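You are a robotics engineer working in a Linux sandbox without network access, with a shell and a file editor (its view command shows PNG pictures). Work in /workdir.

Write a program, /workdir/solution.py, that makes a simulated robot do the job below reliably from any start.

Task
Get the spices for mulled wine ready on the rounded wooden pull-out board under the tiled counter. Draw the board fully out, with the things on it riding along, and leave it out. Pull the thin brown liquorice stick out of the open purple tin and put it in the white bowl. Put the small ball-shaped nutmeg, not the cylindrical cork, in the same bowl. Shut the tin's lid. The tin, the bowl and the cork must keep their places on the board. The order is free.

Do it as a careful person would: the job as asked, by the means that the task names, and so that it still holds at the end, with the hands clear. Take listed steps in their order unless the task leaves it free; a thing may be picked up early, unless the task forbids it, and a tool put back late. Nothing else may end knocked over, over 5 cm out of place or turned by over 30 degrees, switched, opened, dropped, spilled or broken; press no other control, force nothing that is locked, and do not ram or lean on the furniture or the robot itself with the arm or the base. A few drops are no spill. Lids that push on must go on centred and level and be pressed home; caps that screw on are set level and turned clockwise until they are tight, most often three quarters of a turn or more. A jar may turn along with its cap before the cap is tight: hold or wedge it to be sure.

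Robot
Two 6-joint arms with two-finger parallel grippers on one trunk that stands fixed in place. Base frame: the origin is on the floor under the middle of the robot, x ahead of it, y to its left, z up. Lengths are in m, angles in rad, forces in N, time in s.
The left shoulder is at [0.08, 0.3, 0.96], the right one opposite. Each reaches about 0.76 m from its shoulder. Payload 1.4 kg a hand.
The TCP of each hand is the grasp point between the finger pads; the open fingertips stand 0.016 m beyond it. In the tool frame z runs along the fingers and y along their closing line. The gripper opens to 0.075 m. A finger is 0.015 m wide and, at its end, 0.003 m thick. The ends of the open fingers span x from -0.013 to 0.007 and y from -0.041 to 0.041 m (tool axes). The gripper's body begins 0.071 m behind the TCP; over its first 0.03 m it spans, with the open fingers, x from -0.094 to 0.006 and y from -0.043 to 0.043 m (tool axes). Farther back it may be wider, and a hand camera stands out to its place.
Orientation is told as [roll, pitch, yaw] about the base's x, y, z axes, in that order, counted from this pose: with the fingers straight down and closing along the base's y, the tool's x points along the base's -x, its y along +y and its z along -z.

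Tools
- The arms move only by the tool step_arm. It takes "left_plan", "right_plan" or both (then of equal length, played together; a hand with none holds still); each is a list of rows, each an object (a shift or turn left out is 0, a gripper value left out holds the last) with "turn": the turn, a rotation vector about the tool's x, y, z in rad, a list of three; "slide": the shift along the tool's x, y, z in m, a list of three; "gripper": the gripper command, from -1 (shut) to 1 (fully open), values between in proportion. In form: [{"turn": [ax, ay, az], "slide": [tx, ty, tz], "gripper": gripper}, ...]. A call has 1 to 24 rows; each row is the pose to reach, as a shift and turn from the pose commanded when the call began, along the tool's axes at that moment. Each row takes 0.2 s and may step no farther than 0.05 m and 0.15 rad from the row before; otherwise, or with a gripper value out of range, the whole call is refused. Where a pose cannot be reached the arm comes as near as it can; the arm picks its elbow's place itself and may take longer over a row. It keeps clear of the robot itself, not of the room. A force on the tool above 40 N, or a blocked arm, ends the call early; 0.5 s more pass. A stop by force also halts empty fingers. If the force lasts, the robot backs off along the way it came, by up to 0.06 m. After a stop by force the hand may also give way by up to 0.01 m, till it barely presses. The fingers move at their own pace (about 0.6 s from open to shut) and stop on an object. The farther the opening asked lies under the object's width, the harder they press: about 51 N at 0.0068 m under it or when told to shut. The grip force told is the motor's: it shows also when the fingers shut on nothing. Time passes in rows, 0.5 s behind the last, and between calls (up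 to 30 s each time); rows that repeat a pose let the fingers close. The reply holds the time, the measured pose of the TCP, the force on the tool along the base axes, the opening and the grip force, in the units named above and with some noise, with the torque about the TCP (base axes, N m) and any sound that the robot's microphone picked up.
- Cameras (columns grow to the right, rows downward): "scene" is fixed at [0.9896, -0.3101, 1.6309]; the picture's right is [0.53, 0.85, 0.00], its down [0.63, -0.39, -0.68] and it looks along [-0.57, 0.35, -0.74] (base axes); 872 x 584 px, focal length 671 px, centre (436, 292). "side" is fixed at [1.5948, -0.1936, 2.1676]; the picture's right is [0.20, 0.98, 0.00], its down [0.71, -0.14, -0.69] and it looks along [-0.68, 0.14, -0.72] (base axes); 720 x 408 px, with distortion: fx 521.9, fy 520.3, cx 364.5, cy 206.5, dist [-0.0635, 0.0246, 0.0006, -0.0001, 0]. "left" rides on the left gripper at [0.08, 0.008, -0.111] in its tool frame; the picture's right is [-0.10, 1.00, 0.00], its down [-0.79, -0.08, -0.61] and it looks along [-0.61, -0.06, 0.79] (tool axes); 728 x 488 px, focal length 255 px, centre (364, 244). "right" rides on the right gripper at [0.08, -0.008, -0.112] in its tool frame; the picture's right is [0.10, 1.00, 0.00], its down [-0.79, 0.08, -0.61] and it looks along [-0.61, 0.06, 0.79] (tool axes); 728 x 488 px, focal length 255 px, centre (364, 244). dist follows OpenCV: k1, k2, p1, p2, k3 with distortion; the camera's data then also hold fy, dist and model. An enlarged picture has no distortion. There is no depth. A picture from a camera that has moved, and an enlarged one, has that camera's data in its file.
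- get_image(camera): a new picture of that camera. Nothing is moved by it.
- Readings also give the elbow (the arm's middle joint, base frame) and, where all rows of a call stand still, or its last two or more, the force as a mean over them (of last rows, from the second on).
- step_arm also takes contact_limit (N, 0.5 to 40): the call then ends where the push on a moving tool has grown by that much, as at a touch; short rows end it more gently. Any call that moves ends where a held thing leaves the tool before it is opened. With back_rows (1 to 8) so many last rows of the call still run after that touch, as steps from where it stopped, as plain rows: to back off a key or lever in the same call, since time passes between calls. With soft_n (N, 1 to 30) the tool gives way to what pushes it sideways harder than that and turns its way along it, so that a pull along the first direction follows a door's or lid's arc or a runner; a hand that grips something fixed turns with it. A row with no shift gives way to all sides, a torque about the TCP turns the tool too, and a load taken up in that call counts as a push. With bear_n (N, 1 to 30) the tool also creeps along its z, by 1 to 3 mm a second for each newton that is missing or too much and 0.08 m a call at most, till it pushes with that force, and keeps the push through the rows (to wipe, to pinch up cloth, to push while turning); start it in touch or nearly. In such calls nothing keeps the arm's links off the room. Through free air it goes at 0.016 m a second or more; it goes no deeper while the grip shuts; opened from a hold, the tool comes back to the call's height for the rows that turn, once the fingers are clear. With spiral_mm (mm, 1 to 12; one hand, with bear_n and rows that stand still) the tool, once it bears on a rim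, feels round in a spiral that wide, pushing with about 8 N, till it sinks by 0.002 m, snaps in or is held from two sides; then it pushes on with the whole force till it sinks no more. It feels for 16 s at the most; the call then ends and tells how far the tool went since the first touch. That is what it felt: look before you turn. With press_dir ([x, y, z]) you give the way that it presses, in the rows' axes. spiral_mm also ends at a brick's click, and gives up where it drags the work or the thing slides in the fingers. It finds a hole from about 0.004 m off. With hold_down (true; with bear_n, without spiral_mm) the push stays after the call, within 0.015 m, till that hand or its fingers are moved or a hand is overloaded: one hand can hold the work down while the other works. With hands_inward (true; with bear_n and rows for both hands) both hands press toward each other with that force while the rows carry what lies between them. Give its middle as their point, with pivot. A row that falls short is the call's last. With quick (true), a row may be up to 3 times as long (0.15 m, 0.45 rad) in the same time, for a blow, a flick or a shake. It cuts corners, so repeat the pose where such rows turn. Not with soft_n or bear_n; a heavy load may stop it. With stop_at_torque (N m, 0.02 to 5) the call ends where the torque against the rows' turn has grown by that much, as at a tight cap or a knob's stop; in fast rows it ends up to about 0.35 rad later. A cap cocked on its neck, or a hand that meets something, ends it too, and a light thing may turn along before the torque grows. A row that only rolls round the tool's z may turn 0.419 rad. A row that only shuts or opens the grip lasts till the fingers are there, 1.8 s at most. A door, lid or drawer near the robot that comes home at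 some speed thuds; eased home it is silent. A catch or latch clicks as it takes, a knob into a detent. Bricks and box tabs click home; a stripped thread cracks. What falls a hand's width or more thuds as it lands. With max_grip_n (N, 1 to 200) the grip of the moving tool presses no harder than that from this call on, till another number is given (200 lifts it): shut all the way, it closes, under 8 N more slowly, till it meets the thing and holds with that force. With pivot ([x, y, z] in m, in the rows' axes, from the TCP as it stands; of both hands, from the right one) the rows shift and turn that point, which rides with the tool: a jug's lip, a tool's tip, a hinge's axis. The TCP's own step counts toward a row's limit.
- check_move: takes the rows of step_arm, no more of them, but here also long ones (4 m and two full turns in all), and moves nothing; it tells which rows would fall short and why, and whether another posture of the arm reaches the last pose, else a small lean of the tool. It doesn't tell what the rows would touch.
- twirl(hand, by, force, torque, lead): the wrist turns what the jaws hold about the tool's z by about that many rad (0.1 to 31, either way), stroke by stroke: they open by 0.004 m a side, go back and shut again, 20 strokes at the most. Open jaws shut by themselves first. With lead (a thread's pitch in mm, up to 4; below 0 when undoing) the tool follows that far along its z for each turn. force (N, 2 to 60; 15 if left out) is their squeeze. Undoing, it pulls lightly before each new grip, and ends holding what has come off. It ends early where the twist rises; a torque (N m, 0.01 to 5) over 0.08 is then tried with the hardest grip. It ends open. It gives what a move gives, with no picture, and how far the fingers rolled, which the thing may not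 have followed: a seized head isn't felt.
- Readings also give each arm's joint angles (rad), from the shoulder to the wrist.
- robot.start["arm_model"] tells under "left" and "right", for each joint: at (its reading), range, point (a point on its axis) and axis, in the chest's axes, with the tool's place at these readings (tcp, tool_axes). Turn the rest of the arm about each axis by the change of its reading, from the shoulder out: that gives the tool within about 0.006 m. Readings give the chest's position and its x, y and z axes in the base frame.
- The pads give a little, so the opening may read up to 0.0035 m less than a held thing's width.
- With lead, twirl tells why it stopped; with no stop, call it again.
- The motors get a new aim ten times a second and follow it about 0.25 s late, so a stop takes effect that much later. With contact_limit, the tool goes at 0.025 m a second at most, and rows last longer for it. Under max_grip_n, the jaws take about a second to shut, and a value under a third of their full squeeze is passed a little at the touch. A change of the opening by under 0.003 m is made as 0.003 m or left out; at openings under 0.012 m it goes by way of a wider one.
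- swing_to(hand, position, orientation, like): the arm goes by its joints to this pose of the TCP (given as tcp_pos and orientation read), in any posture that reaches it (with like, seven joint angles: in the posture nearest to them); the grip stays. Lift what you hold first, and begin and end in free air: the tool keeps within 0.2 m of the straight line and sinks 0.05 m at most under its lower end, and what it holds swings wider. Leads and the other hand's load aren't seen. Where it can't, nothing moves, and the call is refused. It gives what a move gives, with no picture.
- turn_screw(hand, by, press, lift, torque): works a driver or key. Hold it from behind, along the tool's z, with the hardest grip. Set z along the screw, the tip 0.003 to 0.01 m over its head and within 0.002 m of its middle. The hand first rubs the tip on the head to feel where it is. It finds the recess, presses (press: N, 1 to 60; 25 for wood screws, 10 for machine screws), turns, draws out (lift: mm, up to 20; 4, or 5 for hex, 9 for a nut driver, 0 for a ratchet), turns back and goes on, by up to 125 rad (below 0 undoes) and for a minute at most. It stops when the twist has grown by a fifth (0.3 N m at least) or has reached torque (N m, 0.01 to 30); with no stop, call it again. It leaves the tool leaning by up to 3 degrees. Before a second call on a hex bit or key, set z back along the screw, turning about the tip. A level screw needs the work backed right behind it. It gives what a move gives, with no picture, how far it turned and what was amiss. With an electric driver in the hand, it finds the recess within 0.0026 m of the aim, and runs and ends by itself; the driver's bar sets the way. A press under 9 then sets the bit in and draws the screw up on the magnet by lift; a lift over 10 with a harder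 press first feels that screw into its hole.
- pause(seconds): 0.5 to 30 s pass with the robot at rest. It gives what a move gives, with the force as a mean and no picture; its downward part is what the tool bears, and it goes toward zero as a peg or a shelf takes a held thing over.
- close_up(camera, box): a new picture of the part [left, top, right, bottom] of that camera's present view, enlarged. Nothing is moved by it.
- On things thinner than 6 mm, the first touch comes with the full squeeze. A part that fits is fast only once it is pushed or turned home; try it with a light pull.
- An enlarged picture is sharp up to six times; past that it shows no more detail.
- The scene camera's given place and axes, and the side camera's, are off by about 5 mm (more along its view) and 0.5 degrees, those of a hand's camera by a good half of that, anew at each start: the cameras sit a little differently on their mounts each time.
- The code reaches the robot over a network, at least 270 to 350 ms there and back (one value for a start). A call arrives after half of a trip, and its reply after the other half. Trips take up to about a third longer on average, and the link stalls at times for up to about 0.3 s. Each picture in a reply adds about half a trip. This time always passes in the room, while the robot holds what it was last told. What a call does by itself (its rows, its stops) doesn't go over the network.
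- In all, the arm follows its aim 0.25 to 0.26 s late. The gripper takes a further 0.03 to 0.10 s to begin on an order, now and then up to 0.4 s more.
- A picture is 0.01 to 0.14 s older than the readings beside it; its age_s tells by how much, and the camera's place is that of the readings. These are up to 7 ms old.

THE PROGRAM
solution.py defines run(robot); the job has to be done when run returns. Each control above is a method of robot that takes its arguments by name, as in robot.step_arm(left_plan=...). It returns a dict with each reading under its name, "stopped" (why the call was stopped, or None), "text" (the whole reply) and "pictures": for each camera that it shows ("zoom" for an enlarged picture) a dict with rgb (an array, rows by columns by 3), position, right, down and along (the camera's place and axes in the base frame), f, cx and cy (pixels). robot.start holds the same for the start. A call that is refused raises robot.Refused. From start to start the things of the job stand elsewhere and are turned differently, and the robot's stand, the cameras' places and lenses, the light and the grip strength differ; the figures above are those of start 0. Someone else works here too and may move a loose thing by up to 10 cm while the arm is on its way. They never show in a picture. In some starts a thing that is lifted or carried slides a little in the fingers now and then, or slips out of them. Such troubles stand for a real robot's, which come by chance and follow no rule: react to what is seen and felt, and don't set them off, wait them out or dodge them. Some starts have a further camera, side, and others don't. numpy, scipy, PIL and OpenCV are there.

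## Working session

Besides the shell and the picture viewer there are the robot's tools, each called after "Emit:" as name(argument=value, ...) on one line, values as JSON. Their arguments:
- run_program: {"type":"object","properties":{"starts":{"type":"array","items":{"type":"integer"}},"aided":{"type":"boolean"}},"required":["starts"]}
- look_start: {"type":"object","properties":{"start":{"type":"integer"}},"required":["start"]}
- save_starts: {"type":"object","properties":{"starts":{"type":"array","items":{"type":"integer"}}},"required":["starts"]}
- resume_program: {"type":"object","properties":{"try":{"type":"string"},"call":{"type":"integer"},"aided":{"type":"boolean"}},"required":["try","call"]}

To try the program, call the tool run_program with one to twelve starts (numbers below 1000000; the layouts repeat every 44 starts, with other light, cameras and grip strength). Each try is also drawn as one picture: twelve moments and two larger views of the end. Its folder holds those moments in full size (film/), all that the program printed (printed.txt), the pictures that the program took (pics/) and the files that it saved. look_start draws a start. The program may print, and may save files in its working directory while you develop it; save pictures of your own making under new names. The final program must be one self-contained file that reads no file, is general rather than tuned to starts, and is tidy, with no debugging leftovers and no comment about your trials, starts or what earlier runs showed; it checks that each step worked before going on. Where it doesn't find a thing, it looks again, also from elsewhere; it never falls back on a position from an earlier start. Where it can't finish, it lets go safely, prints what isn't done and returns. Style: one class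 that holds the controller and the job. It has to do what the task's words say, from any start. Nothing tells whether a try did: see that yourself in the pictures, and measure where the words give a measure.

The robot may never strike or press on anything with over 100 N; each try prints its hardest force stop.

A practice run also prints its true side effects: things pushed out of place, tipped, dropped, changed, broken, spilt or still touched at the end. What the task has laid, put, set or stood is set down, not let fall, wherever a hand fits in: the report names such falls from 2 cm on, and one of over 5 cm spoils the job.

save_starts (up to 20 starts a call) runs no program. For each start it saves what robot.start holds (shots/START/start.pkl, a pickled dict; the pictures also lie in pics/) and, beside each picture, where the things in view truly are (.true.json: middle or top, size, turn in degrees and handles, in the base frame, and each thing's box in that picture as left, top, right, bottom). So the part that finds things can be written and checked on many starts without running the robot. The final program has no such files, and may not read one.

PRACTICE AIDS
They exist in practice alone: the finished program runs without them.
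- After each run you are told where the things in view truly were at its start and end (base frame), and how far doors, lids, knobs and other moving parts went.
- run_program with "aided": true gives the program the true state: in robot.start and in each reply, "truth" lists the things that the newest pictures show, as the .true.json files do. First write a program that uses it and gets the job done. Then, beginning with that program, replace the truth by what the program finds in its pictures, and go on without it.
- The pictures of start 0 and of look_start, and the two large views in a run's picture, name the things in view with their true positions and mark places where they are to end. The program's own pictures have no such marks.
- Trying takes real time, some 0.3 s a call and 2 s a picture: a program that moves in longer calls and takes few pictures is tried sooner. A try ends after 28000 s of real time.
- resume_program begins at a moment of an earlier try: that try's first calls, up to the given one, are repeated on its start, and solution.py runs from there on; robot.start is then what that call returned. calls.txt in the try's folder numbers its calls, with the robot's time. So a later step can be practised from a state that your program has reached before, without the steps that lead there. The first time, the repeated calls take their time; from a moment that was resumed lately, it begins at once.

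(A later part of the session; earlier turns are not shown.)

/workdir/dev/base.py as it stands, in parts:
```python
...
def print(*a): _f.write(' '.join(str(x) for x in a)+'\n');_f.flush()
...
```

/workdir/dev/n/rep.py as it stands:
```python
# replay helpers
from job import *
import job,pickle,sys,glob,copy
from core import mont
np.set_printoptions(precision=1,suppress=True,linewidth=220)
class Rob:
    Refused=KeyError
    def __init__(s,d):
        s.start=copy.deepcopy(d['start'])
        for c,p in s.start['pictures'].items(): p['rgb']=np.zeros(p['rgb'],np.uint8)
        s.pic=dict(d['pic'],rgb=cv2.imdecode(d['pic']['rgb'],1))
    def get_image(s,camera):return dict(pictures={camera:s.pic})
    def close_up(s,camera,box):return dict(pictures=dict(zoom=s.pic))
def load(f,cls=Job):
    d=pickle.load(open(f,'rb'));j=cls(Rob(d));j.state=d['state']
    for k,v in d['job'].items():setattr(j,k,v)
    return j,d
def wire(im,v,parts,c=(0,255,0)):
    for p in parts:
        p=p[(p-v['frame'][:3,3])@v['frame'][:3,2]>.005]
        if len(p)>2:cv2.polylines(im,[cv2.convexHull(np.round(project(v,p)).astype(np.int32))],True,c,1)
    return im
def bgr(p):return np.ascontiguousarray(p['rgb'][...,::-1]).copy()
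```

```bash
cd /workdir/dev/n; cat job.py | sed -n 820,1250p
```

```text
            pixels = project(view, swell(apply(known, self.spine(name)), 1.3 * CAPSULES[name][1]))
            in_sight = sample(self.surface(view, where, name), pixels).mean()
            searches.append((where, known, (NEEDED[name][where] - KNOWN) * max(in_sight, 0.7)))
        if in_sight > 0.5:
            searches += [(where, None, needed - lenience * (where == "board")) for where, needed in NEEDED[name].items()
                         if where != "bowl" or name in self.lifted]
        finds = []
        for where, near, needed in searches:
            score, frame = self.search(view, name, where, near)
            if score > needed and not (name == "nutmeg" and where == "board" and self.like_cork(view, frame, score)):
                finds.append((score - needed, frame, where))
        if finds:
            _, self.things[name], self.whereabouts[name] = max(finds, key=lambda find: find[0])
        elif in_sight > 0.85:
            self.things.pop(name, None)
        return bool(finds)

    def forget(self, name):
        """Forgets where a thing and all those outside the bowl lie, so that they are sought anew."""
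        self.things = {other: frame for other, frame in self.things.items()
                       if other != name and self.whereabouts[other] == "bowl"}

    def like_cork(self, view, frame, score):
        """Whether the cork's outline fits there almost as well as a ball's with this score."""
        return self.search(view, "cork", "board", frame)[0] > score - 0.1

    def spot(self, name, cameras, lenience=0.0):
        """Looks for a thing with these cameras as they stand, and for the cork till that is found.

        From the fixed cameras' height the cork can look like a ball, so they seek the nutmeg only beside it.
        """
        for camera in cameras:
            anywhere = name not in self.things or "cork" not in self.things or self.whereabouts[name] == "board"
            around = np.vstack(self.parts("tin", "bowl", *["board"] * anywhere))
            view = self.look(camera, around[apply(inv(self.frames["counter"]), around)[:, 0] > 0])
            if view is None:
                continue
            cork_known = "cork" in self.things or self.recognise(view, "cork")
            if (cork_known or name == "stick" or camera in HANDS) and self.recognise(view, name, lenience):
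                return True
        return False

    def locate(self, name):
        """Finds a thing: as the cameras stand, then with the arms out of the way, then from close by.

        The more views have failed, the less evidence will do on the board.
        """
        if self.working and name in self.things and self.spot(name, [self.working]):
            return
        self.park()
        if self.spot(name, self.fixed_cameras):
            return
        tin = self.frames["tin"]
        likely = self.things[name][:3, 3] if name in self.things else tin[:3, 3] + 0.1 * tin[:3, 0] * (name == "nutmeg")
        targets = likely, tin[:3, 3], self.frames["bowl"][:3, 3]
        for failed, (target, hand, side) in enumerate(product(targets, HANDS, (0.0, 0.6, -0.6))):
            self.peer(hand, target, side)
            if self.spot(name, [hand], min(0.015 * failed, KNOWN)):
                return
        self.forget(name)
        raise RuntimeError(f"the {name} is nowhere to be seen")

    def survey(self):
        """Takes the arms aside, and finds the tin, the bowl, the counter's edge and the board."""
        for hand in HANDS:
            self.centre_camera(hand)
            self.play(hand, [PARKED], 0.028)
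        for camera in self.fixed_cameras:
            self.frames = {}
            view = self.picture(camera, grid((0.2, 0.9), (-0.6, 0.6), [BOARD_TOP]))
            purple = np.uint8((view["hues"][PURPLE] > 0.25) & view["clear"])
            _, _, sizes, centres = cv2.connectedComponentsWithStats(purple)
            if len(sizes) < 2:
                continue
            eye = view["frame"][:3, 3]
            ray = view["frame"][:3, :3] @ np.append(centres[1 + sizes[1:, -1].argmax()] - view["centre"], view["f"])
            middle = eye + ray * (BOARD_TOP + 0.06 - eye[2]) / ray[2] - 0.06 * Z
            around = pose(middle) @ turn(Z, np.arange(12) * np.pi / 6)
            if not (self.fit(view, "tin", around @ pose(-0.02 * X), (0.02, 0.02, 0.2))
                    and self.fit(view, "bowl", around @ pose(0.22 * X), (0.06, 0.06, 0.001))):
                continue
            self.fit(view, "tin", [self.frames["tin"]], (0.01, 0.01, 0.1))
            guesses = self.frames["tin"] @ pose(np.outer([-0.08, -0.13], X))
            if not self.fit(view, "counter", guesses, (0.03, 0.001, 0.02), 0.25):
                continue
            middle = (inv(self.frames["counter"]) @ (self.frames["tin"] + self.frames["bowl"]) / 2)[1, 3]
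            guesses = self.frames["counter"] @ pose(grid((0.02, 0.05, 0.1, 0.17), (middle - 0.04, middle + 0.04), [0]))
            if self.fit(view, "board", guesses, (0.03, 0.04, 0.001), 0.3):
                self.look("scene")
                self.places = {name: inv(self.frames["board"]) @ self.frames[name] for name in ("tin", "bowl")}
                return True
        return False

    # The job

    def pull(self, hand, outward, room):
        """Pulls at the board in short steps. Gives how far the hand came and whether it met the stop."""
        start, moved = self.tool(hand)[:3, 3], [0.0, 0.0]
        for asked in np.arange(0.01, room + 0.1, 0.01):
            slide = self.tool(hand)[:3, :3].T @ outward * 0.01
            self.step(hand, [{"slide": (slide * share).tolist()} for share in (0.5, 1)])
            moved.append((self.tool(hand)[:3, 3] - start) @ outward)
            if self.opening(hand) < BOARD_THICKNESS / 2:
                break
            if self.state["stopped"] or asked - moved[-1] > 0.05:
                return moved[-1], moved[-1] > room - 0.04
            if moved[-1] > room - 0.04 and asked > 0.025 and moved[-1] - moved[-3] < 0.01:
                return moved[-1], True
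        return moved[-1], False

    def draw_board(self):
        """Tells whether the board is at its stop; if not, pinches its edge and pulls it there."""
        if self.drawn is not None:
            self.park()
            self.look("scene")
            back = (self.drawn - self.travels()).min()
            if back < 0.006:
                return True
            self.frames["board"], self.drawn = self.frames["board"] @ pose(-back * X), None
        hand, board = "right", self.frames["board"]
        outward, room = board[:3, 0], BOARD_OUT - (inv(self.frames["counter"]) @ board)[0, 3]
        self.spot("nutmeg", self.fixed_cameras)
        self.calibrate(hand)
        angle, swing, tilt, side = np.radians(grid(range(-30, 61, 5), range(-30, 31, 10), (0, 6, 12), (-90, 90))).T
        rim = np.c_[np.cos(angle), np.sin(angle)]
        normal = unit(np.c_[rim / BOARD_FRONT, 0 * angle])
        inside = np.c_[rim * BOARD_FRONT, 0 * angle - BOARD_THICKNESS / 2] - 0.022 * normal
        heading = np.arctan2(-normal[:, 1], -normal[:, 0]) + swing
        grips = pose(inside) @ pointing(heading, np.pi / 2 - tilt) @ turn(Z, side)
        shifts = np.stack([0.07 * normal, 0 * normal, 0 * normal + (room + 0.02) * X, 0.06 * normal + room * X], 1)
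        routes = board @ pose(shifts) @ grips[:, None]
        bonus = -0.015 * tilt - 0.005 * np.abs(swing) - 0.003 * np.abs(angle - 0.35)
        k = self.choose(hand, routes, bonus, FULLY_OPEN, 0.02, False)[1]
        if k is None:
            raise RuntimeError("the board's edge is out of reach")
        self.grip(hand, FULLY_OPEN)
        self.approach(hand, routes[k, 0])
        self.creep(hand, routes[k, 0], routes[k, 1])
        self.grip(hand, 0.0)
        moved, at_stop = self.pull(hand, outward, room)
        self.slide(hand, pose(-0.012 * outward * at_stop) @ self.tool(hand))
        self.grip(hand, FULLY_OPEN)
        self.slide(hand, pose(board[:3, :3] @ shifts[k, 0]) @ self.tool(hand))
        if self.ride(moved * outward) @ outward > moved - 0.02 and at_stop:
            self.drawn = self.travels()
        return self.drawn is not None

    def travels(self):
        """How far the tin and the bowl are from the counter's edge."""
        return np.array([(inv(self.frames["counter"]) @ self.frames[name])[0, 3] for name in ("tin", "bowl")])

    def ride(self, guess):
        """Measures how far the board has carried its things, and moves their models along."""
        tin, corners = self.frames["tin"], np.vstack(self.parts("tin", "bowl"))
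        view = self.picture("scene", np.vstack([corners, corners + guess]))
        bowl = self.frames.pop("bowl")
        if not self.fit(view, "tin", pose(np.outer([1, 0.7, 0.35, 0], guess)) @ tin, (0.02, 0.008, 0.03)):
            self.frames["tin"] = pose(guess) @ tin
        shift = (self.frames["tin"] - tin)[:3, 3]
        self.frames.update(bowl=pose(shift) @ bowl, board=pose(shift) @ self.frames["board"])
        self.things = {name: pose(shift) @ frame for name, frame in self.things.items()}
        self.fit(view, "bowl", [self.frames["bowl"]], (0.01, 0.01, 0.001))
        return shift

    def hand_for(self, name):
        """The hand that takes a thing best, and if it can, straight on to the bowl."""
        merits = {}
        for hand in HANDS:
            merit, direct = self.prospect(hand, name, self.things[name], self.whereabouts[name])
            merits[hand] = merit + 0.006 * (1 + self.relays[name]) * direct
        if max(merits.values()) == -np.inf:
            self.forget(name)
            raise RuntimeError(f"no hand can get at the {name}")
        return max(merits, key=merits.get)

    def hover(self, hand, name):
        """Brings the hand over a thing and looks at it again, till it lies as planned. Gives the way down."""
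        where = self.whereabouts[name]
        for _ in range(4):
            planned = self.things[name]
            route = self.plan_grasp(hand, name, planned, where)[1]
            if route is None:
                break
            self.approach(hand, route[0])
            self.spot(name, [hand] + self.fixed_cameras)
            if name not in self.things or self.whereabouts[name] != where:
                break
            move = inv(planned) @ self.things[name]
            if norm(move[:3, 3] * [0.4 if name == "stick" else 1, 1, 1]) < 0.008 and abs(move[1, 0]) < 0.15:
                return pose((self.things[name] - planned)[:3, 3]) @ route
        raise RuntimeError(f"the {name} isn't where the {hand} hand can take it")

    def pick(self, name):
        """Sets the fingertips down on both sides of a thing, grips it and lifts it."""
        hand = self.hand_for(name)
        self.calibrate(hand)
        self.grip(hand, OPENINGS[name])
        route = self.hover(hand, name)
        self.settle(hand, route[0])
        self.slide(hand, route[2])
        self.settle(hand, route[2], 0.0015)
        self.slide(hand, pose(0.005 * Z) @ route[3], pace=0.006)
        self.press(hand, 2)
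        self.grip(hand, 0.0, 25)
        self.held = name, inv(route[3]) @ self.things.pop(name)
        self.check_hold(hand)
        self.lifted.add(name)
        self.slide(hand, route[0] @ inv(route[3]) @ self.tool(hand))
        self.settle(hand, route[0], 0.005)

    def check_hold(self, hand):
        name = self.held[0]
        if not 0.8 < self.opening(hand) / CAPSULES[name][1] < 3:
            self.held = None
            raise RuntimeError(f"the {hand} hand doesn't hold the {name}")

    def put_down(self, hand):
        """Sets the held thing down in the bowl or, if that is out of reach, on the board for the other hand."""
        self.check_hold(hand)
        (name, grasp), tool = self.held, self.tool(hand)
        merit, route, frame = self.plan_into_bowl(hand, name, tool @ grasp, tool)
        where = "bowl" if merit > (-0.006 if hand == "right" else 0.0) else "board"
        if where == "board":
            _, route, frame = self.plan_relay(hand, name, tool @ grasp, tool)
        if route is None:
            raise RuntimeError(f"no place to set the {name} down")
        bowl = self.frames["bowl"]
        self.approach(hand, route[0])
        self.check_hold(hand)
        self.look("scene")
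        if norm((self.frames["bowl"] - bowl)[:3, 3]) > 0.015:
            raise RuntimeError("the bowl has been moved")
        self.look(hand)
        self.settle(hand, route[0], 0.003)
        self.slide(hand, route[2])
        self.slide(hand, route[3], pace=0.006)
        self.settle(hand, route[3], 0.004)
        self.check_hold(hand)
        self.grip(hand, self.opening(hand) + 0.014)
        self.held, self.things[name], self.whereabouts[name] = None, frame, where
        self.relays[name] += where == "board"
        self.slide(hand, route[0])

    def bring(self, name, *goals):
        """Tells whether a thing is seen on one of these surfaces; if not, moves it on."""
        if not self.held:
            self.locate(name)
            if self.whereabouts[name] in goals:
                return True
            self.pick(name)
        self.put_down(self.working)
        return False

    def see_lid(self):
        """Finds the tin anew, and the angle at which its lid's outline shows best. Tells whether it shows at all."""
        tin, lid = self.frames["tin"], self.lid
        view = self.picture("scene", apply(tin, rounded_box(TIN_HALF + 0.05, (0, 0.17))))
        for widely, angles in ((False, (0, 15, 30, 50, 70, 90, 110)), (True, (0, 110))):
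            fits = [(0, lid, tin)]
            for self.lid in np.radians(angles):
                self.frames["tin"] = tin
                if self.seek(view, "tin") if widely else self.fit(view, "tin", [tin], (0.012, 0.012, 0.08)):
                    points, normals, hues = self.edges(view, "tin")
                    drop, seen = contrast(view, project(view, points), normals, hues, 3)
                    merit = (np.clip(drop, 0, 0.3) - 0.13)[seen].sum() * (1.3 if self.lid == lid else 1)
                    fits.append((merit, self.lid, self.frames["tin"]))
            merit, self.lid, self.frames["tin"] = max(fits, key=lambda fit: fit[0])
            if merit > 0:
                return True
        return False

    def shut_lid(self):
        """Tells whether the lid is seen to be shut; if not, guides it down with the shut fingers."""
        self.park()
        seen = self.see_lid()
        if self.lid == 0:
            return seen
        lid = self.lid
        arc = turn(Y, np.linspace(lid, 0, 9)) @ pose([-0.075, 0, LID_THICKNESS + 0.003])
        tips = (self.frames["tin"] @ pose(HINGE) @ arc)[:, :3, 3]
        tips = np.vstack([tips[0] + 0.04 * self.lid_frame()[:3, 2], tips])
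        swing, tilt = grid(np.linspace(-0.6, 0.6, 9), np.radians([48, 55, 62, 69])).T
        axes = pose(axes=self.frames["tin"][:3, :3]) @ pointing(np.pi + swing, tilt) @ pose(-0.016 * Z)
        routes, bonus = pose(tips) @ axes[:, None], -0.005 * np.abs(swing) - 0.01 * np.abs(tilt - 0.96)
        self.lid = 0.0
        plans = {hand: self.choose(hand, routes[:, :-1], bonus - 0.01 * (hand == "left"), 0.0) for hand in HANDS}
        self.lid, hand = lid, max(HANDS, key=lambda arm: plans[arm][0])
        if plans[hand][1] is None:
            raise RuntimeError("the lid is out of reach")
        route = routes[plans[hand][1]]
        self.calibrate(hand)
        self.grip(hand, 0.0)
        self.approach(hand, route[0])
        self.slide(hand, *route[1:], pace=0.008)
        self.press(hand, 3)
        self.lid = 0.0
        self.slide(hand, pose(0.07 * Z) @ self.tool(hand))
        return False

    def back_off(self):
        """Draws an empty working hand back from whatever it has met."""
        hand = self.working
        if self.held and self.opening(hand) < 0.8 * CAPSULES[self.held[0]][1]:
            self.held = None
        if hand and not self.held:
            self.grip(hand, min(self.opening(hand) + 0.02, FULLY_OPEN))
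            self.step(hand, [{"slide": [0, 0, -0.01 * row]} for row in range(1, 6)])

    def let_go(self):
        """Lowers a thing that is still held till it touches, and opens the hand."""
        if self.held:
            hand = self.working
            down, height = -self.tool(hand)[2, :3], self.tool(hand)[2, 3] - BOARD_TOP - 0.012
            rows = [{"slide": (down * depth).tolist()} for depth in np.linspace(0, height, 24)]
            self.step(hand, rows, contact_limit=15)
            self.held = None
            self.back_off()

    def withdraw(self):
        """Takes the hands clear, and tells whether the tin and the bowl have kept their places on the board."""
        self.park()
        self.look("scene")
        moves = [inv(self.frames["board"] @ place) @ self.frames[name] for name, place in self.places.items()]
        return all(norm(move[:3, 3]) < 0.05 and norm(turn_vector(move)) < 0.5 for move in moves)

    def persist(self, tries, step, *arguments):
        """Repeats a step till it tells that it is done."""
        for _ in range(tries):
            try:
                if step(*arguments):
                    return True
            except (RuntimeError, self.robot.Refused) as trouble:
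                print(trouble)
                self.back_off()
        self.let_go()
        return False

    def run(self):
        """Goes through the job twice: the second round finds that each part still holds, or mends it."""
        if not self.persist(3, self.survey):
            print("Nothing done: the tin, the bowl and the board were not found.")
            return
        done = {"lid shut": False}
        for _ in range(2):
            done["board out"] = self.persist(4, self.draw_board)
            if self.persist(8, self.bring, "stick", "board", "bowl"):
                done["lid shut"] = self.persist(5, self.shut_lid)
            for name in ("nutmeg", "stick"):
                done[f"{name} in the bowl"] = self.persist(8, self.bring, name, "bowl")
        done["hands clear, tin and bowl in place"] = self.persist(3, self.withdraw)
        missing = [goal for goal, reached in done.items() if not reached]
        print("Not done: " + "; ".join(missing) if missing else "Done.")


def run(robot):
    Job(robot).run()
```

```bash
cd /workdir/dev/n; export OMP_NUM_THREADS=1 OPENBLAS_NUM_THREADS=1; cat pp.py; cat wrap.py; cat stub.py; python3 pp.py 034_start62 16; head -60 /workdir/runs/034_start62/log.txt; head -40 /workdir/runs/034_start62/calls.txt
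```

```text
from rep import *
r,k=sys.argv[1:3]
d=pickle.load(open('/workdir/runs/%s/path%03d.pkl'%(r,int(k)),'rb'));j,_=load('/workdir/runs/%s/v002.pkl'%r)
for a,b in d['job'].items():setattr(j,a,b)
h=d['hand'];P=np.vstack([d['q0'],d['path']]);g=j.clearance(h,P,d['opening']);T=j.chain(h,P)[0]
np.set_printoptions(precision=2)
L=inv(j.frames['tin'])@T
for q,gg,t in zip(P,g,L):print(q,'%.0f'%(gg*1e3),(t[:3,3]*1e3).round(),t[:3,2].round(2))
print(apply(inv(j.frames['tin'])@j.lid_frame(),np.array([[-.055,0,0],*CLASP]))*1e3)
# practice wrapper: logs what job.py does, saves views for replay
import sys,pickle,copy,time,traceback,builtins
import numpy as np, cv2
import job
from job import *
np.set_printoptions(precision=1,suppress=True,linewidth=200)
NAMES={'stick':'liquorice root','nutmeg':'nutmeg'}
class Proxy:
    def __init__(s,r): s.r=r;s.start=r.start;s.Refused=r.Refused;s.T={};s.n=0;s.note(r.start)
    def note(s,o):
        s.fresh=set()
        tr=o.get('truth') or []
        tr=tr['things'] if isinstance(tr,dict) else tr
        for t in tr: s.T[t['name']]=t;s.fresh.add(t['name'])
        if o.get('pictures'): s.pics=o['pictures']
    def __getattr__(s,k):
        f=getattr(s.r,k)
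        def g(**a):
            o=f(**a);s.n+=1;s.note(o);return o
        return g
class Logged(Job):
    def __init__(s,r):
        s.f=open('log.txt','w',buffering=1);s.k=0;s.depth=0;Job.__init__(s,Proxy(r));job.print=lambda *a:(s.log('PRINT',*a),builtins.print(*a))
    def log(s,*a): print('%3d %5.1f'%(s.robot.n,s.state['time_s']),' '*s.depth,*a,file=s.f)
    def off(s):
        T=s.robot.T
        return np.r_[s.frames['tin'][:2,3]-T['sweet tin']['centre'][:2],0] if 'sweet tin' in T and 'tin' in s.frames else np.zeros(3)
    def step(s,hand,rows,**o):
        Job.step(s,hand,rows,**o);st=s.state
        x=[l[:200] for l in st['text'].split('\n') if 'heard' in l or 'reach' in l or 'short' in l]
        if st['stopped'] or x: s.log('!!',hand,st['stopped'],x,'F',np.array(st[hand+'_force']))
    def grip(s,hand,o,force=200):
        Job.grip(s,hand,o,force);s.log('grip',hand,'%.3f -> %.4f'%(o,s.opening(hand)),'F',np.array(s.state[hand+'_force']))
    def slide(s,hand,*tools,**k):
        Job.slide(s,hand,*tools,**k);m=(s.tool(hand)-tools[-1])[:3,3]*1e3
        if s.verbose:s.log('slide miss',m,'F',np.array(s.state[hand+'_force']))
    verbose=False
    def travel(s,hand,goal):
        q0=s.joints(hand);rec=[];pl=s.play;s.play=lambda h,p,pc:(rec.append(p),pl(h,p,pc))
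        try:Job.travel(s,hand,goal)
        finally: del s.play
        pickle.dump(dict(hand=hand,q0=q0,path=rec[0],job={k:getattr(s,k) for k in('error','frames','things','lid','held')},opening=s.opening(hand)),open('path%03d.pkl'%s.robot.n,'wb'))
        g=s.clearance(hand,rec[0],s.opening(hand));m=(s.tool(hand)-s.chain(hand,goal)[0])[:3,3]*1e3
        if s.held or g.min()<.025 or norm(m)>12:s.log('travel',hand,'gap %.0f (ends %.0f %.0f)'%(g.min()*1e3,g[0]*1e3,g[-1]*1e3),'miss',m)
    def align(s,*a):
        r=Job.align(s,*a);s.al=r;return r
    def picture(s,camera,around=None):
        before=copy.deepcopy({k:getattr(s,k) for k in('camera_shift','error','doubt','frames','things','whereabouts','lid','held','working')})
        v=Job.picture(s,camera,around);p=s.robot.pics;p=dict(p.get('zoom') or p[camera]);p['rgb']=cv2.imencode('.png',p['rgb'])[1]
        s.k+=1;v['id']=s.k
        pickle.dump(dict(camera=camera,around=around,pic=p,job=before,state={k:x for k,x in s.state.items() if k!='pictures'},T=s.robot.T,fresh=s.robot.fresh,caller=[f.name for f in traceback.extract_stack() if f.filename.endswith('job.py')],
            start={k:({c:{a:(b if a!='rgb' else b.shape) for a,b in q.items()} for c,q in x.items()} if k=='pictures' else x) for k,x in s.robot.start.items()}),open('v%03d.pkl'%s.k,'wb'))
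        return v
    def look(s,camera,around=None):
        t=s.tool(camera) if camera in HANDS else s.frames['tin'].copy()
        v=Job.look(s,camera,around)
        if camera in HANDS:
            n=s.tool(camera);s.log('look#%d'%s.k,camera,'%d/%d'%s.al[2:],'OK' if v['matched'] else 'NOMATCH','d',(n-t)[:3,3]*1e3,np.degrees(turn_vector(n@inv(t))),'err',np.degrees(s.error[camera][:6]),s.error[camera][6:]*1e3)
        else:s.log('look#%d'%s.k,camera,'%d/%d'%s.al[2:],v is not None,'dtin',(s.frames['tin']-t)[:2,3]*1e3,'off',s.off()[:2]*1e3)
        return v
    def press(s,hand,force):
        a=s.tool(hand);Job.press(s,hand,force);b=s.tool(hand)
        s.log('press',force,'d',(b-a)[:3,3]*1e3,'tips %.1f'%(1e3*apply(b,np.vstack(finger_blocks(s.opening(hand))[:2]))[:,2].min()),'F',np.array(s.state[hand+'_force']))
    def hover(s,hand,name):
        s.route=Job.hover(s,hand,name);return s.route
    def check_hold(s,hand):
        if getattr(s,'route',None) is not None:
            s.log('grasp miss',(inv(s.route[3])@s.tool(hand))[:3,3]*1e3,np.degrees(turn_vector(inv(s.route[3])@s.tool(hand))));s.route=None
        Job.check_hold(s,hand)
    def recognise(s,view,name,*a):
        s.sr=[];r=Job.recognise(s,view,name,*a);T=s.robot.T;t=T.get(NAMES.get(name,name));e=''
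        if r and t:
            f=s.things[name];e='err %s'%((f[:3,3]-t['centre']-s.off())*1e3).round()+(' dyaw %.0f'%((np.degrees(np.arctan2(f[1,0],f[0,0]))-t['yaw']+90)%180-90) if name=='stick' else '')
        s.log('  rec',name,s.whereabouts[name] if r else 'NO',' '.join(s.sr),e,'' if NAMES.get(name,name) in s.robot.fresh else '(unseen)');return r
    def search(s,view,name,where,near=None):
        sc,f=Job.search(s,view,name,where,near);s.sr.append('%s:%.2f'%(where[:3] if near is None else 'near'+name[0],sc));return sc,f
    def xsearch(s,view,name,where,near=None):
        sc,f=Job.search(s,view,name,where,near);T=s.robot.T;t=T.get(NAMES.get(name)) or next((x for k,x in T.items() if name in k),None)
        e=''
        if t: e='err %s'%((f[:3,3]-t['centre']-s.off())*1e3)+(' dyaw %.0f'%((np.degrees(np.arctan2(f[1,0],f[0,0]))-t['yaw']+90)%180-90) if name=='stick' else '')
        s.log('  search' if near is None else '  near',name,where,'%.2f'%sc,e or (f[:3,3]*1e3).round());return sc,f
    def see_lid(s):
        a=Job.see_lid(s);s.log('lid#%d'%s.k,round(np.degrees(s.lid)) if a else 'UNSEEN',s.robot.T.get('sweet tin lid',{}).get('now'));return a
    def pull(s,*a):
        r=Job.pull(s,*a);s.log('pull',r,'room %.3f'%a[2],'F',np.array(s.state['right_force']));return r
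    def ride(s,g):
        r=Job.ride(s,g);s.log('ride#%d'%s.k,r*1e3,g*1e3,s.robot.T.get('pull-out board',{}).get('now'));return r
    def plan_grasp(s,hand,name,frame,where):
        r=Job.plan_grasp(s,hand,name,frame,where)
        if not s.quiet:s.log('plan',hand,name,where,'%.0f'%(r[0]*1e3),'' if r[1] is None else 'tilt %.0f'%np.degrees(np.arccos(-r[1][-1][2,2])))
        return r
    quiet=False
    def plan_relay(s,*a):
        s.quiet=True;r=Job.plan_relay(s,*a);s.quiet=False;s.log('relay %.0f'%(r[0]*1e3));return r
    def plan_into_bowl(s,*a):
        r=Job.plan_into_bowl(s,*a);s.log('bowlplan',a[0],'%.0f'%(r[0]*1e3));return r
def traced(n):
    def f(s,*a):
        s.log('>',n,*[x for x in a if isinstance(x,str)]);s.depth+=1
        try:return getattr(Job,n)(s,*a)
        finally:s.depth-=1
    setattr(Logged,n,f)
for n in 'draw_board pick put_down locate shut_lid back_off let_go'.split():traced(n)
def run(robot):
    j=Logged(robot);t=time.process_time()
    try:j.run()
    except Exception:
        j.log(traceback.format_exc());raise
    j.log('cpu %.0f'%(time.process_time()-t))

class Assisted(Logged):
    """practice only: wrong detections are replaced by the truth; extra pictures are taken"""
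    def true(s,name):
        tn=NAMES.get(name,name)
        if tn not in s.robot.fresh: return None
        t=s.robot.T[tn];f=pose(np.array(t['centre'])+s.off())
        f=f@turn(Z,np.radians(t['yaw'])) if name=='stick' else f@turn(Y,np.pi/2*(name=='cork'))
        p=f[:3,3];w='bowl' if norm((p-s.frames['bowl'][:3,3])[:2])<.055 else 'tin' if (np.abs((inv(s.frames['tin'])@f)[:2,3])<TIN_HALF).all() else 'board'
        return f,w
    def recognise(s,view,name,*a):
        r=Logged.recognise(s,view,name,*a);t=s.true(name)
        if r and t is not None and not(norm((inv(t[0])@s.things[name])[:3,3]*[.4 if name=='stick' else 1,1,.3])<(.03 if t[1]=='bowl' else .02) and s.whereabouts[name]==t[1]):
            s.log('WRONG',name)
        return r
def run_assisted(robot):
    j=Assisted(robot);t=time.process_time()
    try:j.run()
    except Exception:
        j.log(traceback.format_exc());raise
    j.log('cpu %.0f'%(time.process_time()-t))

class Dropper(Assisted):
    """practice only: the fingers open once or twice on the way, to try the recovery"""
    def __init__(s,r):
        Assisted.__init__(s,r);g=np.random.default_rng(int(abs(sum(r.start['left_force']+r.start['right_torque']))*1e4))
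        s.due={'stick':g.integers(1,8),'nutmeg':g.integers(1,7)}
    def step(s,hand,rows,**o):
        if s.held and 'slide' in rows[0] and len(rows)>1:
            n=s.held[0];s.due[n]-=1
            if s.due[n]==0:
                Assisted.step(s,hand,rows[:max(1,len(rows)//2)],**o)
                s.log('PRINT DROP',n,'from %.0f'%((s.tool(hand)[2,3]-.8)*1e3))
                Job.step(s,hand,[{'gripper':2*(s.opening(hand)+.012)/.075-1}]);Job.step(s,hand,[{'gripper':-1}],max_grip_n=25)
                s.state['stopped']='the thing left the tool';return
        Assisted.step(s,hand,rows,**o)
def run_dropping(robot):
    j=Dropper(robot);t=time.process_time()
    try:j.run()
    except Exception:
        j.log(traceback.format_exc());raise
    j.log('cpu %.0f'%(time.process_time()-t))

class Stop(Exception):pass
class Watcher(Assisted):
    """practice only: the tin's true place after each call of the first pick"""
    watch=False
    def hover(s,hand,name):
        r=Assisted.hover(s,hand,name);s.watch=True;s.goal=r[3];s.t0=None;s.peek(hand)
        s.log('gaps',s.clearance(hand,s.solve(hand,r,s.joints(hand))[0],s.opening(hand),True)*1e3);return r
    def peek(s,hand):
        s.robot.close_up(camera='scene',box=[0,0,872,584]);t=s.robot.T['sweet tin'];c=np.array(t['centre'])
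        if s.t0 is None:s.t0=c
        R=s.frames['tin'][:3,:3].T
        s.log('   tin',R@(c-s.t0)*1e3,t['yaw'],'tool',R@(s.tool(hand)-s.goal)[:3,3]*1e3,np.degrees(turn_vector(inv(s.goal)@s.tool(hand))),'F',R@np.array(s.state[hand+'_force']),'gap %.0f'%(1e3*s.clearance(hand,s.joints(hand),s.opening(hand),True)),[f.name for f in traceback.extract_stack() if f.filename.endswith('job.py')][-3:])
    def step(s,hand,rows,**o):
        Assisted.step(s,hand,rows,**o)
        if s.watch:s.peek(hand)
    def put_down(s,hand):raise Stop
def run_watching(robot):
    j=Watcher(robot)
    try:j.run()
    except Stop:pass
import sys; sys.path.insert(0, '/workdir/dev/n')
from wrap import run_assisted as run
[ 0.2   0.61  1.1   0.62  1.07 -0.38] 64 [179.  11. 211.] [-0.78 -0.04 -0.63]
[ 0.2   0.61  1.12  0.59  1.07 -0.35] 62 [177.  12. 209.] [-0.79 -0.03 -0.62]
[ 0.19  0.6   1.14  0.56  1.07 -0.32] 61 [176.  14. 208.] [-0.79 -0.02 -0.61]
[ 0.19  0.6   1.16  0.53  1.07 -0.29] 59 [175.  15. 206.] [-0.8  -0.02 -0.6 ]
[ 0.19  0.6   1.18  0.5   1.07 -0.26] 58 [175.  17. 204.] [-0.81 -0.01 -0.59]
[ 0.18  0.59  1.2   0.46  1.06 -0.23] 57 [174.  19. 202.] [-0.82 -0.01 -0.58]
[ 0.18  0.59  1.22  0.43  1.06 -0.19] 56 [174.  20. 200.] [-0.82 -0.   -0.57]
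[ 0.17  0.59  1.25  0.4   1.06 -0.16] 55 [174.  22. 198.] [-0.83  0.   -0.56]
[ 0.16  0.58  1.27  0.37  1.05 -0.13] 54 [175.  24. 195.] [-0.83  0.01 -0.55]
[ 0.16  0.58  1.29  0.34  1.05 -0.1 ] 53 [175.  26. 193.] [-0.84  0.01 -0.54]
[ 0.15  0.58  1.31  0.31  1.04 -0.07] 52 [176.  28. 190.] [-0.85  0.02 -0.53]
[ 0.14  0.58  1.34  0.28  1.04 -0.04] 51 [177.  30. 187.] [-0.85  0.02 -0.52]
[ 0.13  0.58  1.36  0.24  1.03 -0.01] 51 [178.  33. 184.] [-0.86  0.03 -0.51]
[0.12 0.57 1.38 0.21 1.02 0.02] 51 [180.  35. 181.] [-0.86  0.03 -0.51]
[0.12 0.57 1.41 0.18 1.02 0.05] 51 [181.  37. 178.] [-0.87  0.03 -0.5 ]
[0.11 0.57 1.43 0.15 1.01 0.08] 51 [183.  39. 175.] [-0.87  0.04 -0.49]
[0.1  0.57 1.45 0.12 1.   0.11] 52 [185.  41. 171.] [-0.88  0.04 -0.48]
[0.09 0.57 1.48 0.09 0.99 0.14] 52 [188.  43. 168.] [-0.88  0.04 -0.47]
[0.08 0.57 1.5  0.06 0.98 0.17] 53 [190.  46. 164.] [-0.88  0.05 -0.46]
[0.07 0.57 1.53 0.02 0.98 0.2 ] 54 [193.  48. 160.] [-0.89  0.05 -0.46]
[ 0.06  0.57  1.55 -0.01  0.97  0.23] 55 [196.  50. 157.] [-0.89  0.05 -0.45]
[ 0.05  0.57  1.57 -0.04  0.96  0.26] 57 [199.  52. 153.] [-0.9   0.06 -0.44]
[ 0.03  0.57  1.6  -0.07  0.95  0.29] 59 [203.  54. 149.] [-0.9   0.06 -0.43]
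[ 0.02  0.57  1.62 -0.1   0.94  0.32] 61 [206.  56. 145.] [-0.9   0.06 -0.43]
[ 0.01  0.57  1.65 -0.13  0.93  0.35] 63 [210.  58. 141.] [-0.91  0.06 -0.42]
[-0.    0.58  1.67 -0.16  0.91  0.38] 63 [214.  60. 137.] [-0.91  0.07 -0.41]
[-0.01  0.58  1.69 -0.2   0.9   0.41] 61 [218.  62. 133.] [-0.91  0.07 -0.4 ]
[-0.02  0.58  1.71 -0.23  0.89  0.43] 61 [222.  63. 129.] [-0.92  0.07 -0.4 ]
[-0.04  0.59  1.74 -0.26  0.88  0.46] 58 [226.  65. 125.] [-0.92  0.07 -0.39]
[-0.05  0.59  1.76 -0.29  0.87  0.49] 61 [231.  67. 121.] [-0.92  0.07 -0.38]
[-0.06  0.59  1.78 -0.32  0.86  0.52] 66 [235.  68. 117.] [-0.92  0.08 -0.37]
[-0.07  0.6   1.8  -0.35  0.84  0.55] 71 [240.  70. 113.] [-0.93  0.08 -0.37]
[-0.09  0.61  1.82 -0.38  0.83  0.58] 72 [244.  71. 109.] [-0.93  0.08 -0.36]
[-0.1   0.61  1.84 -0.42  0.82  0.61] 67 [249.  73. 106.] [-0.93  0.08 -0.35]
[-0.11  0.62  1.86 -0.45  0.81  0.64] 62 [253.  74. 102.] [-0.93  0.08 -0.35]
[-0.12  0.63  1.88 -0.48  0.79  0.67] 58 [258.  75.  98.] [-0.94  0.08 -0.34]
[-0.14  0.64  1.89 -0.51  0.78  0.7 ] 54 [263.  77.  94.] [-0.94  0.09 -0.33]
[-0.15  0.65  1.91 -0.54  0.77  0.73] 49 [267.  78.  90.] [-0.94  0.09 -0.32]
[-0.16  0.66  1.93 -0.57  0.76  0.76] 45 [271.  79.  86.] [-0.94  0.09 -0.32]
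[-0.17  0.67  1.94 -0.61  0.75  0.79] 45 [276.  80.  82.] [-0.95  0.09 -0.31]
[-0.19  0.68  1.95 -0.64  0.73  0.82] 48 [280.  82.  79.] [-0.95  0.09 -0.3 ]
[-0.2   0.7   1.96 -0.67  0.72  0.85] 52 [284.  83.  75.] [-0.95  0.1  -0.29]
[-0.21  0.71  1.97 -0.7   0.71  0.88] 56 [288.  84.  71.] [-0.95  0.1  -0.28]
[-0.22  0.73  1.98 -0.73  0.7   0.91] 59 [291.  86.  67.] [-0.96  0.1  -0.28]
[-0.23  0.75  1.98 -0.76  0.69  0.95] 63 [294.  87.  63.] [-0.96  0.1  -0.27]
[-0.24  0.77  1.99 -0.8   0.68  0.98] 65 [297.  89.  60.] [-0.96  0.1  -0.26]
[-0.25  0.79  1.99 -0.83  0.67  1.01] 68 [300.  91.  56.] [-0.96  0.11 -0.25]
[-0.26  0.81  1.99 -0.86  0.66  1.04] 69 [302.  93.  52.] [-0.96  0.11 -0.24]
[-0.26  0.83  1.98 -0.89  0.65  1.07] 71 [304.  95.  48.] [-0.97  0.11 -0.23]
[-0.27  0.86  1.98 -0.92  0.65  1.11] 72 [305.  97.  44.] [-0.97  0.11 -0.23]
[-0.28  0.88  1.97 -0.94  0.64  1.14] 72 [306.  99.  40.] [-0.97  0.11 -0.22]
[-0.28  0.91  1.96 -0.97  0.64  1.17] 68 [306. 101.  36.] [-0.97  0.12 -0.21]
[-0.28  0.94  1.94 -1.    0.63  1.2 ] 64 [306. 104.  31.] [-0.97  0.12 -0.2 ]
[-0.29  0.97  1.93 -1.03  0.63  1.23] 60 [305. 107.  27.] [-0.97  0.12 -0.19]
[-0.29  1.    1.9  -1.05  0.63  1.26] 55 [304. 109.  22.] [-0.98  0.12 -0.18]
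[-0.29  1.03  1.88 -1.08  0.63  1.29] 51 [302. 112.  17.] [-0.98  0.12 -0.17]
[-0.29  1.06  1.86 -1.1   0.63  1.32] 49 [300. 115.  13.] [-0.98  0.13 -0.16]
[-0.29  1.09  1.83 -1.12  0.63  1.35] 46 [297. 117.   8.] [-0.98  0.13 -0.15]
[-0.28  1.12  1.8  -1.14  0.63  1.38] 43 [294. 120.   4.] [-0.98  0.13 -0.14]
[-0.28  1.16  1.77 -1.16  0.64  1.41] 40 [291. 122.  -1.] [-0.98  0.13 -0.13]
[-0.27  1.19  1.74 -1.18  0.64  1.43] 37 [287. 124.  -5.] [-0.98  0.13 -0.12]
[-0.27  1.22  1.71 -1.2   0.65  1.46] 33 [283. 126. -10.] [-0.98  0.13 -0.11]
[-0.26  1.25  1.68 -1.21  0.65  1.48] 29 [279. 127. -14.] [-0.99  0.14 -0.1 ]
[[ 93.62   0.   169.37]
 [ 99.26  -9.   179.02]
 [ 99.26   9.   179.02]]
  4   4.8  look#2 scene 83/85 True dtin [-0.4  0.7] off [-2.7  1.7]
  4   4.8  > draw_board
  5   4.8   look#3 scene 118/118 True dtin [-0.5 -0.9] off [-3.2  0.8]
  5   4.8     rec cork board boa:0.42  (unseen)
  5   4.8     rec nutmeg NO tin:0.39 boa:0.38  
  6   4.8   look#4 side 143/152 True dtin [0. 0.] off [-3.2  0.8]
  6   4.8     rec nutmeg board tin:0.30 boa:0.55 nearc:0.22 err [-1.  6.  1.] 
 10  14.7   look#5 right 178/186 OK d [-3.3 -2.6 -3.3] [-2.9 -0.1  1.2] err [ 0.4  0.   0.1  1.   1.4 -2.5] [-0.7  0.6  0.2]
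 12  17.1   look#6 right 168/175 OK d [ 1.1  0.9 -0.7] [-0.2  0.2 -0. ] err [ 0.6  0.1  0.   1.2  1.6 -2.4] [0.9 0.2 0.3]
 13  18.9   grip right 0.075 -> 0.0750 F [-1.3  0.2  0. ]
 24  35.6   grip right 0.000 -> 0.0298 F [-2.9 -0.4  1.2]
 43  58.6   pull (np.float64(0.15647344069230631), True) room 0.142 F [15.3 11.6 -1.5]
 45  62.1   grip right 0.075 -> 0.0750 F [-1.1  0.1  0.7]
 47  64.1   ride#7 [-105.3 -107.1    0. ] [-106.6 -114.5    0. ] 0.2
 47  64.1  > locate stick
 51  71.6   look#8 scene 3/76 True dtin [-0.3 -0.7] off [-1.8 -1. ]
 51  71.6     rec stick tin tin:0.49 boa:0.14 err [-2.  1.  0.] dyaw -0 
 51  71.6  > pick stick
 51  71.6   plan right stick tin -27 tilt 39
 51  71.6   bowlplan right 12
 51  71.6   plan left stick tin -12 tilt 48
 51  71.6   bowlplan left -inf
 55  81.5   look#9 left 114/115 OK d [0.3 0.1 0. ] [-0.4 -0.2  0.5] err [-0.1  0.   0.1 -0.5  0.2  0.5] [-1.5  0.5 -0.4]
 58  85.2   look#10 left 125/132 OK d [-1.2 -1.  -0.3] [-0.2 -0.1 -0. ] err [ 0.1  0.2  0.  -0.7  0.2  0.7] [-2.4  1.3 -0.2]
 59  87.1   grip left 0.026 -> 0.0262 F [ 3.4 -4.4  2. ]
 59  87.1   plan left stick tin -15 tilt 48
 61  93.2   travel left gap 24 (ends 61 24) miss [5.9 0.3 5. ]
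 64  95.8   look#11 left 160/190 OK d [-0.5 -1.5 -2.3] [ 0.3 -0.3  0.4] err [ 0.4  0.3  0.2 -1.   1.   0.8] [-2.7  1.  -0.6]
 64  95.8     rec stick tin nears:0.16 err [ 5. -5.  0.] dyaw 0 
 73 110.6   press 2 d [11.6 -8.1 -0.7] tips 802.0 F [-0.8 -0.3  2.4]
 74 112.4   grip left 0.000 -> 0.0092 F [0.7 0.3 2.9]
 74 112.4   grasp miss [-3.4  1.3  8.2] [-0.7 -5.   0.5]
 78 119.2  > put_down left
 78 119.2   bowlplan left -inf
 78 119.2   bowlplan right 8
 78 119.2   relay 13
 81 129.0   travel left gap 30 (ends 30 35) miss [-0.5 -0.8 12.8]
 83 130.2   look#12 scene 88/92 True dtin [-1.7  2.8] off [-1.5 -0.2]
 84 130.2   look#13 left 182/249 OK d [-1.2  0.4 -1.4] [-0.4  0.1  0.4] err [ 0.1  0.2  0.7 -1.3  0.7  1.2] [-4.4 -0.8 -0.2]
 87 135.9   grip left 0.023 -> 0.0231 F [-0.6 -0.3  1.9]
 88 137.9  > locate stick
 89 137.9   look#14 left 174/214 OK d [-1.1  0.1 -0.9] [-0.1  0.2  0.3] err [-0.   0.2  0.8 -1.1  0.6  1.5] [-5.1 -1.7  0.1]
 89 137.9     rec stick board nears:0.60 tin:0.00 bow:0.00 boa:0.60 err [-7. -2.  0.] dyaw 2 
 89 137.9  > shut_lid
 93 147.3   lid#15 110 110.0
 97 154.1   look#16 right 161/162 OK d [ 0.4 -0.2  1.1] [ 0.1 -0.2  0.1] err [ 0.7  0.2 -0.2  1.1  1.6 -2.4] [ 0.7 -1.1  0.4]
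 98 156.0   grip right 0.000 -> 0.0000 F [-1.4 -1.1 -1.1]
103 169.2   !! right None ['heard: thud'] F [-5.1 -1.5  0.7]
104 172.0   press 3 d [10.1  5.3 -2. ] tips 872.1 F [0.2 0.5 4.3]
105 174.0  > shut_lid
109 182.1   lid#17 0 -0.0
109 182.1  > locate nutmeg
110 182.1   look#18 scene 107/107 True dtin [1.1 1.2] off [-2.8  0.6]
110 182.1     rec nutmeg board nearn:0.60 nearc:0.00 tin:0.00 boa:0.60 nearc:0.00 err [ 1. -3.  1.] 
110 182.1  > pick nutmeg
110 182.1   plan right nutmeg board 11 tilt 28
110 182.1   bowlplan right 10
110 182.1   plan left nutmeg board 5 tilt 57
110 182.1   bowlplan left -inf
114 190.5   look#19 right 223/252 OK d [-0.4  1.1 -0.9] [-0.2  0.3 -0.2] err [ 0.8  0.3 -0.2  1.3  1.8 -2.2] [1.1 0.1 0.5]
1 2.4 s step_arm
2 4.8 s step_arm
3 5.1 s close_up
4 6.6 s close_up
5 7.2 s close_up
6 8.0 s close_up
7 10.6 s step_arm
8 12.6 s step_arm
9 14.7 s step_arm
10 15.0 s get_image
11 17.1 s step_arm
12 17.5 s get_image
13 18.9 s step_arm
14 22.5 s step_arm
15 24.5 s step_arm
16 26.5 s step_arm
17 27.5 s step_arm
18 28.6 s step_arm
19 29.8 s step_arm
20 30.8 s step_arm
21 32.1 s step_arm
22 33.1 s step_arm
23 34.1 s step_arm
24 35.6 s step_arm
25 36.8 s step_arm
26 38.0 s step_arm
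27 39.2 s step_arm
28 40.4 s step_arm
29 41.6 s step_arm
30 42.8 s step_arm
31 44.1 s step_arm
32 45.3 s step_arm
33 46.5 s step_arm
34 47.8 s step_arm
35 49.0 s step_arm
36 50.2 s step_arm
37 51.4 s step_arm
38 52.6 s step_arm
39 53.8 s step_arm
40 55.0 s step_arm
```

```bash
cd /workdir; ls runs/034_start62 runs/034_start62/film runs/034_start62/pics | head -120; ls runs | tail -30
```

```text
runs/034_start62:
calls.txt
film
film.png
log.txt
path009.pkl
path011.pkl
path016.pkl
path050.pkl
path054.pkl
path056.pkl
path061.pkl
path081.pkl
path092.pkl
path095.pkl
path100.pkl
path108.pkl
path113.pkl
path117.pkl
path132.pkl
path145.pkl
path150.pkl
path153.pkl
path167.pkl
path179.pkl
pics
printed.txt
solution.py
v001.pkl
v002.pkl
v003.pkl
v004.pkl
v005.pkl
v006.pkl
v007.pkl
v008.pkl
v009.pkl
v010.pkl
v011.pkl
v012.pkl
v013.pkl
v014.pkl
v015.pkl
v016.pkl
v017.pkl
v018.pkl
v019.pkl
v020.pkl
v021.pkl
v022.pkl
v023.pkl
v024.pkl
v025.pkl
v026.pkl
v027.pkl
v028.pkl
v029.pkl
v030.pkl
v031.pkl
v032.pkl
v033.pkl
v034.pkl
v035.pkl
v036.pkl
v037.pkl
v038.pkl
v039.pkl
v040.pkl

runs/034_start62/film:
00_0s.png
01_17s.png
02_39s.png
03_57s.png
04_77s.png
05_104s.png
06_124s.png
07_153s.png
08_182s.png
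09_214s.png
10_269s.png
11_311s.png

runs/034_start62/pics:
000_left.json
000_left.png
000_right.json
000_right.png
000_scene.json
000_scene.png
000_side.json
000_side.png
003_zoom.json
003_zoom.png
005_zoom.json
005_zoom.png
006_zoom.json
006_zoom.png
007_zoom.json
007_zoom.png
012_right.json
012_right.png
015_right.json
015_right.png
058_zoom.json
058_zoom.png
063_zoom.json
063_zoom.png
068_left.json
068_left.png
072_left.json
072_left.png
079_left.json
079_left.png
103_zoom.json
103_zoom.png
105_left.json
105_left.png
111_left.json
111_left.png
029_start72
030_start44
030_start47
030_start48
030_start50
030_start52
030_start55
030_start56
030_start58
030_start59
030_start61
031_start55
032_start55
033_start115
033_start62
033_start67
033_start73
033_start75
034_start115
034_start51
034_start55
034_start61
034_start62
034_start63
034_start64
034_start65
034_start68
034_start70
034_start74
034_start75
```

```bash
cd /workdir; python3 -c "
from PIL import Image
ims=[Image.open('runs/034_start62/film/'+n) for n in ['00_0s.png','01_17s.png','02_39s.png','03_57s.png']]
w,h=ims[0].size
print(w,h)
m=Image.new('RGB',(2*w,2*h))
for i,im in enumerate(ims): m.paste(im,((i%2)*w,(i//2)*h))
m.save('dev/a.png')"
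```

```text
640 400
```

View /workdir/dev/a.png

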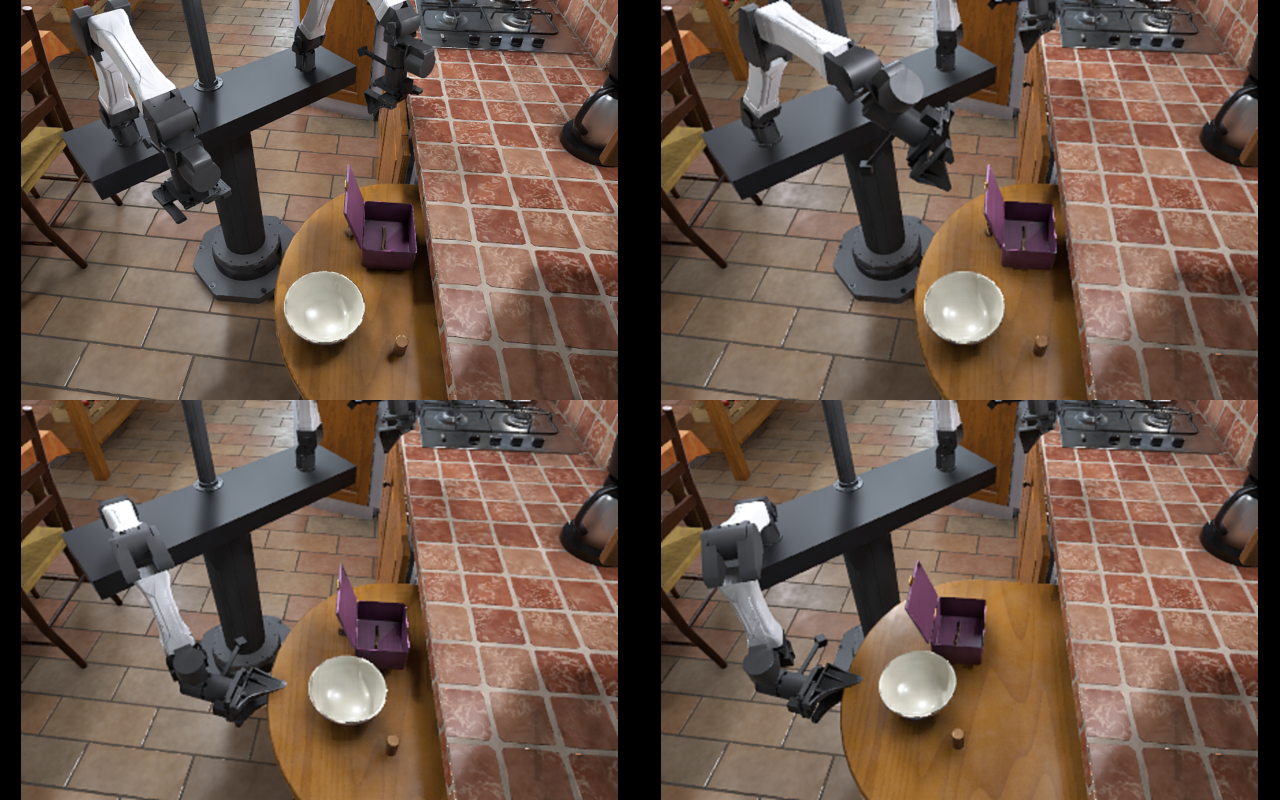

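```bash
cd /workdir; cat > solution.py <<'E'
import numpy as np
def run(robot):
    s=robot.start
    print(s['time_s'],s['right_tcp_pos'],s['right_force'])
    o=robot.get_image(camera='scene')
    tr=o['truth'];tr=tr['things'] if isinstance(tr,dict) else tr
    for t in tr: print(t['name'],t.get('centre'))
E
```

```text
(no output)
```

Emit:
resume_program(try="034_start62", call=14, aided=true)

```text
start 62: the program ran to its end; ended at 23 s after 1 calls; force stops 0; side effects: none; picture: runs/035_start62/film.png
truly, at the start (base frame, m): pull-out board middle [0.905, 0.038, 0.786], slid to 0.05 (shut 0.0, open 0.2); liquorice root middle [0.712, 0.005, 0.809], turned -45.0 degrees; soup bowl middle [0.771, -0.221, 0.83], turned 158.0 degrees; nutmeg middle [0.642, -0.038, 0.809], turned -29.0 degrees; sweet tin lid middle [0.661, -0.046, 0.918], turned to 110.0 degrees (shut 0.0, open 110.0); spark button middle [0.297, 0.7, 0.916], slid to -0.0 (shut 0.0, open 0.004); sweet tin middle [0.716, 0.008, 0.832], turned 135.0 degrees; fridge door middle [0.339, 0.474, 0.481], turned to 0.0 degrees (shut 0.0, open 100.0)
truly, at the end (base frame, m): pull-out board middle [0.905, 0.038, 0.786], slid to 0.05 (shut 0.0, open 0.2); liquorice root middle [0.712, 0.005, 0.809], turned -45.0 degrees; soup bowl middle [0.771, -0.221, 0.83], turned 158.0 degrees; nutmeg middle [0.642, -0.038, 0.809], turned -29.0 degrees; sweet tin lid middle [0.661, -0.046, 0.918], turned to 110.0 degrees (shut 0.0, open 110.0); sweet tin middle [0.716, 0.008, 0.832], turned 135.0 degrees; spark button middle [0.297, 0.7, 0.916], slid to -0.0 (shut 0.0, open 0.004); cork middle [0.907, -0.154, 0.821], turned -45.0 degrees; small burner knob middle [0.365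, 0.768, 0.917], turned to 0.0 degrees (shut 0.0, open 160.0); big burner knob middle [0.414, 0.817, 0.917], turned to 0.0 degrees (shut 0.0, open 160.0)
truly, parts that move: pull-out board slides from 0 (shut) to 200 (open) mm: 50 at the start, 50 to 50 on the way, 50 at the end; sweet tin lid turns from 0 (shut) to 110 (open) degrees: 110 at the start, 110 to 110 on the way, 110 at the end; spark button slides from 0 (shut) to 4 (open) mm: -0 at the start, -0 to -0 on the way, -0 at the end; fridge door turns from 0 (shut) to 100 (open) degrees: 0 at the start, 0 to 0 on the way, 0 at the end; small burner knob turns from 0 (shut) to 160 (open) degrees: 0 at the start, 0 to 0 on the way, 0 at the end; big burner knob turns from 0 (shut) to 160 (open) degrees: 0 at the start, 0 to 0 on the way, 0 at the end
22.5 [0.6115, -0.1693, 0.9508] [10.4, 1.2, 0.2]
pull-out board [0.905, 0.038, 0.786]
liquorice root [0.712, 0.005, 0.809]
soup bowl [0.771, -0.221, 0.83]
nutmeg [0.642, -0.038, 0.809]
sweet tin lid [0.661, -0.046, 0.918]
sweet tin [0.716, 0.008, 0.832]
spark button [0.297, 0.7, 0.916]
cork [0.907, -0.154, 0.821]
small burner knob [0.365, 0.768, 0.917]
big burner knob [0.414, 0.817, 0.917]
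```

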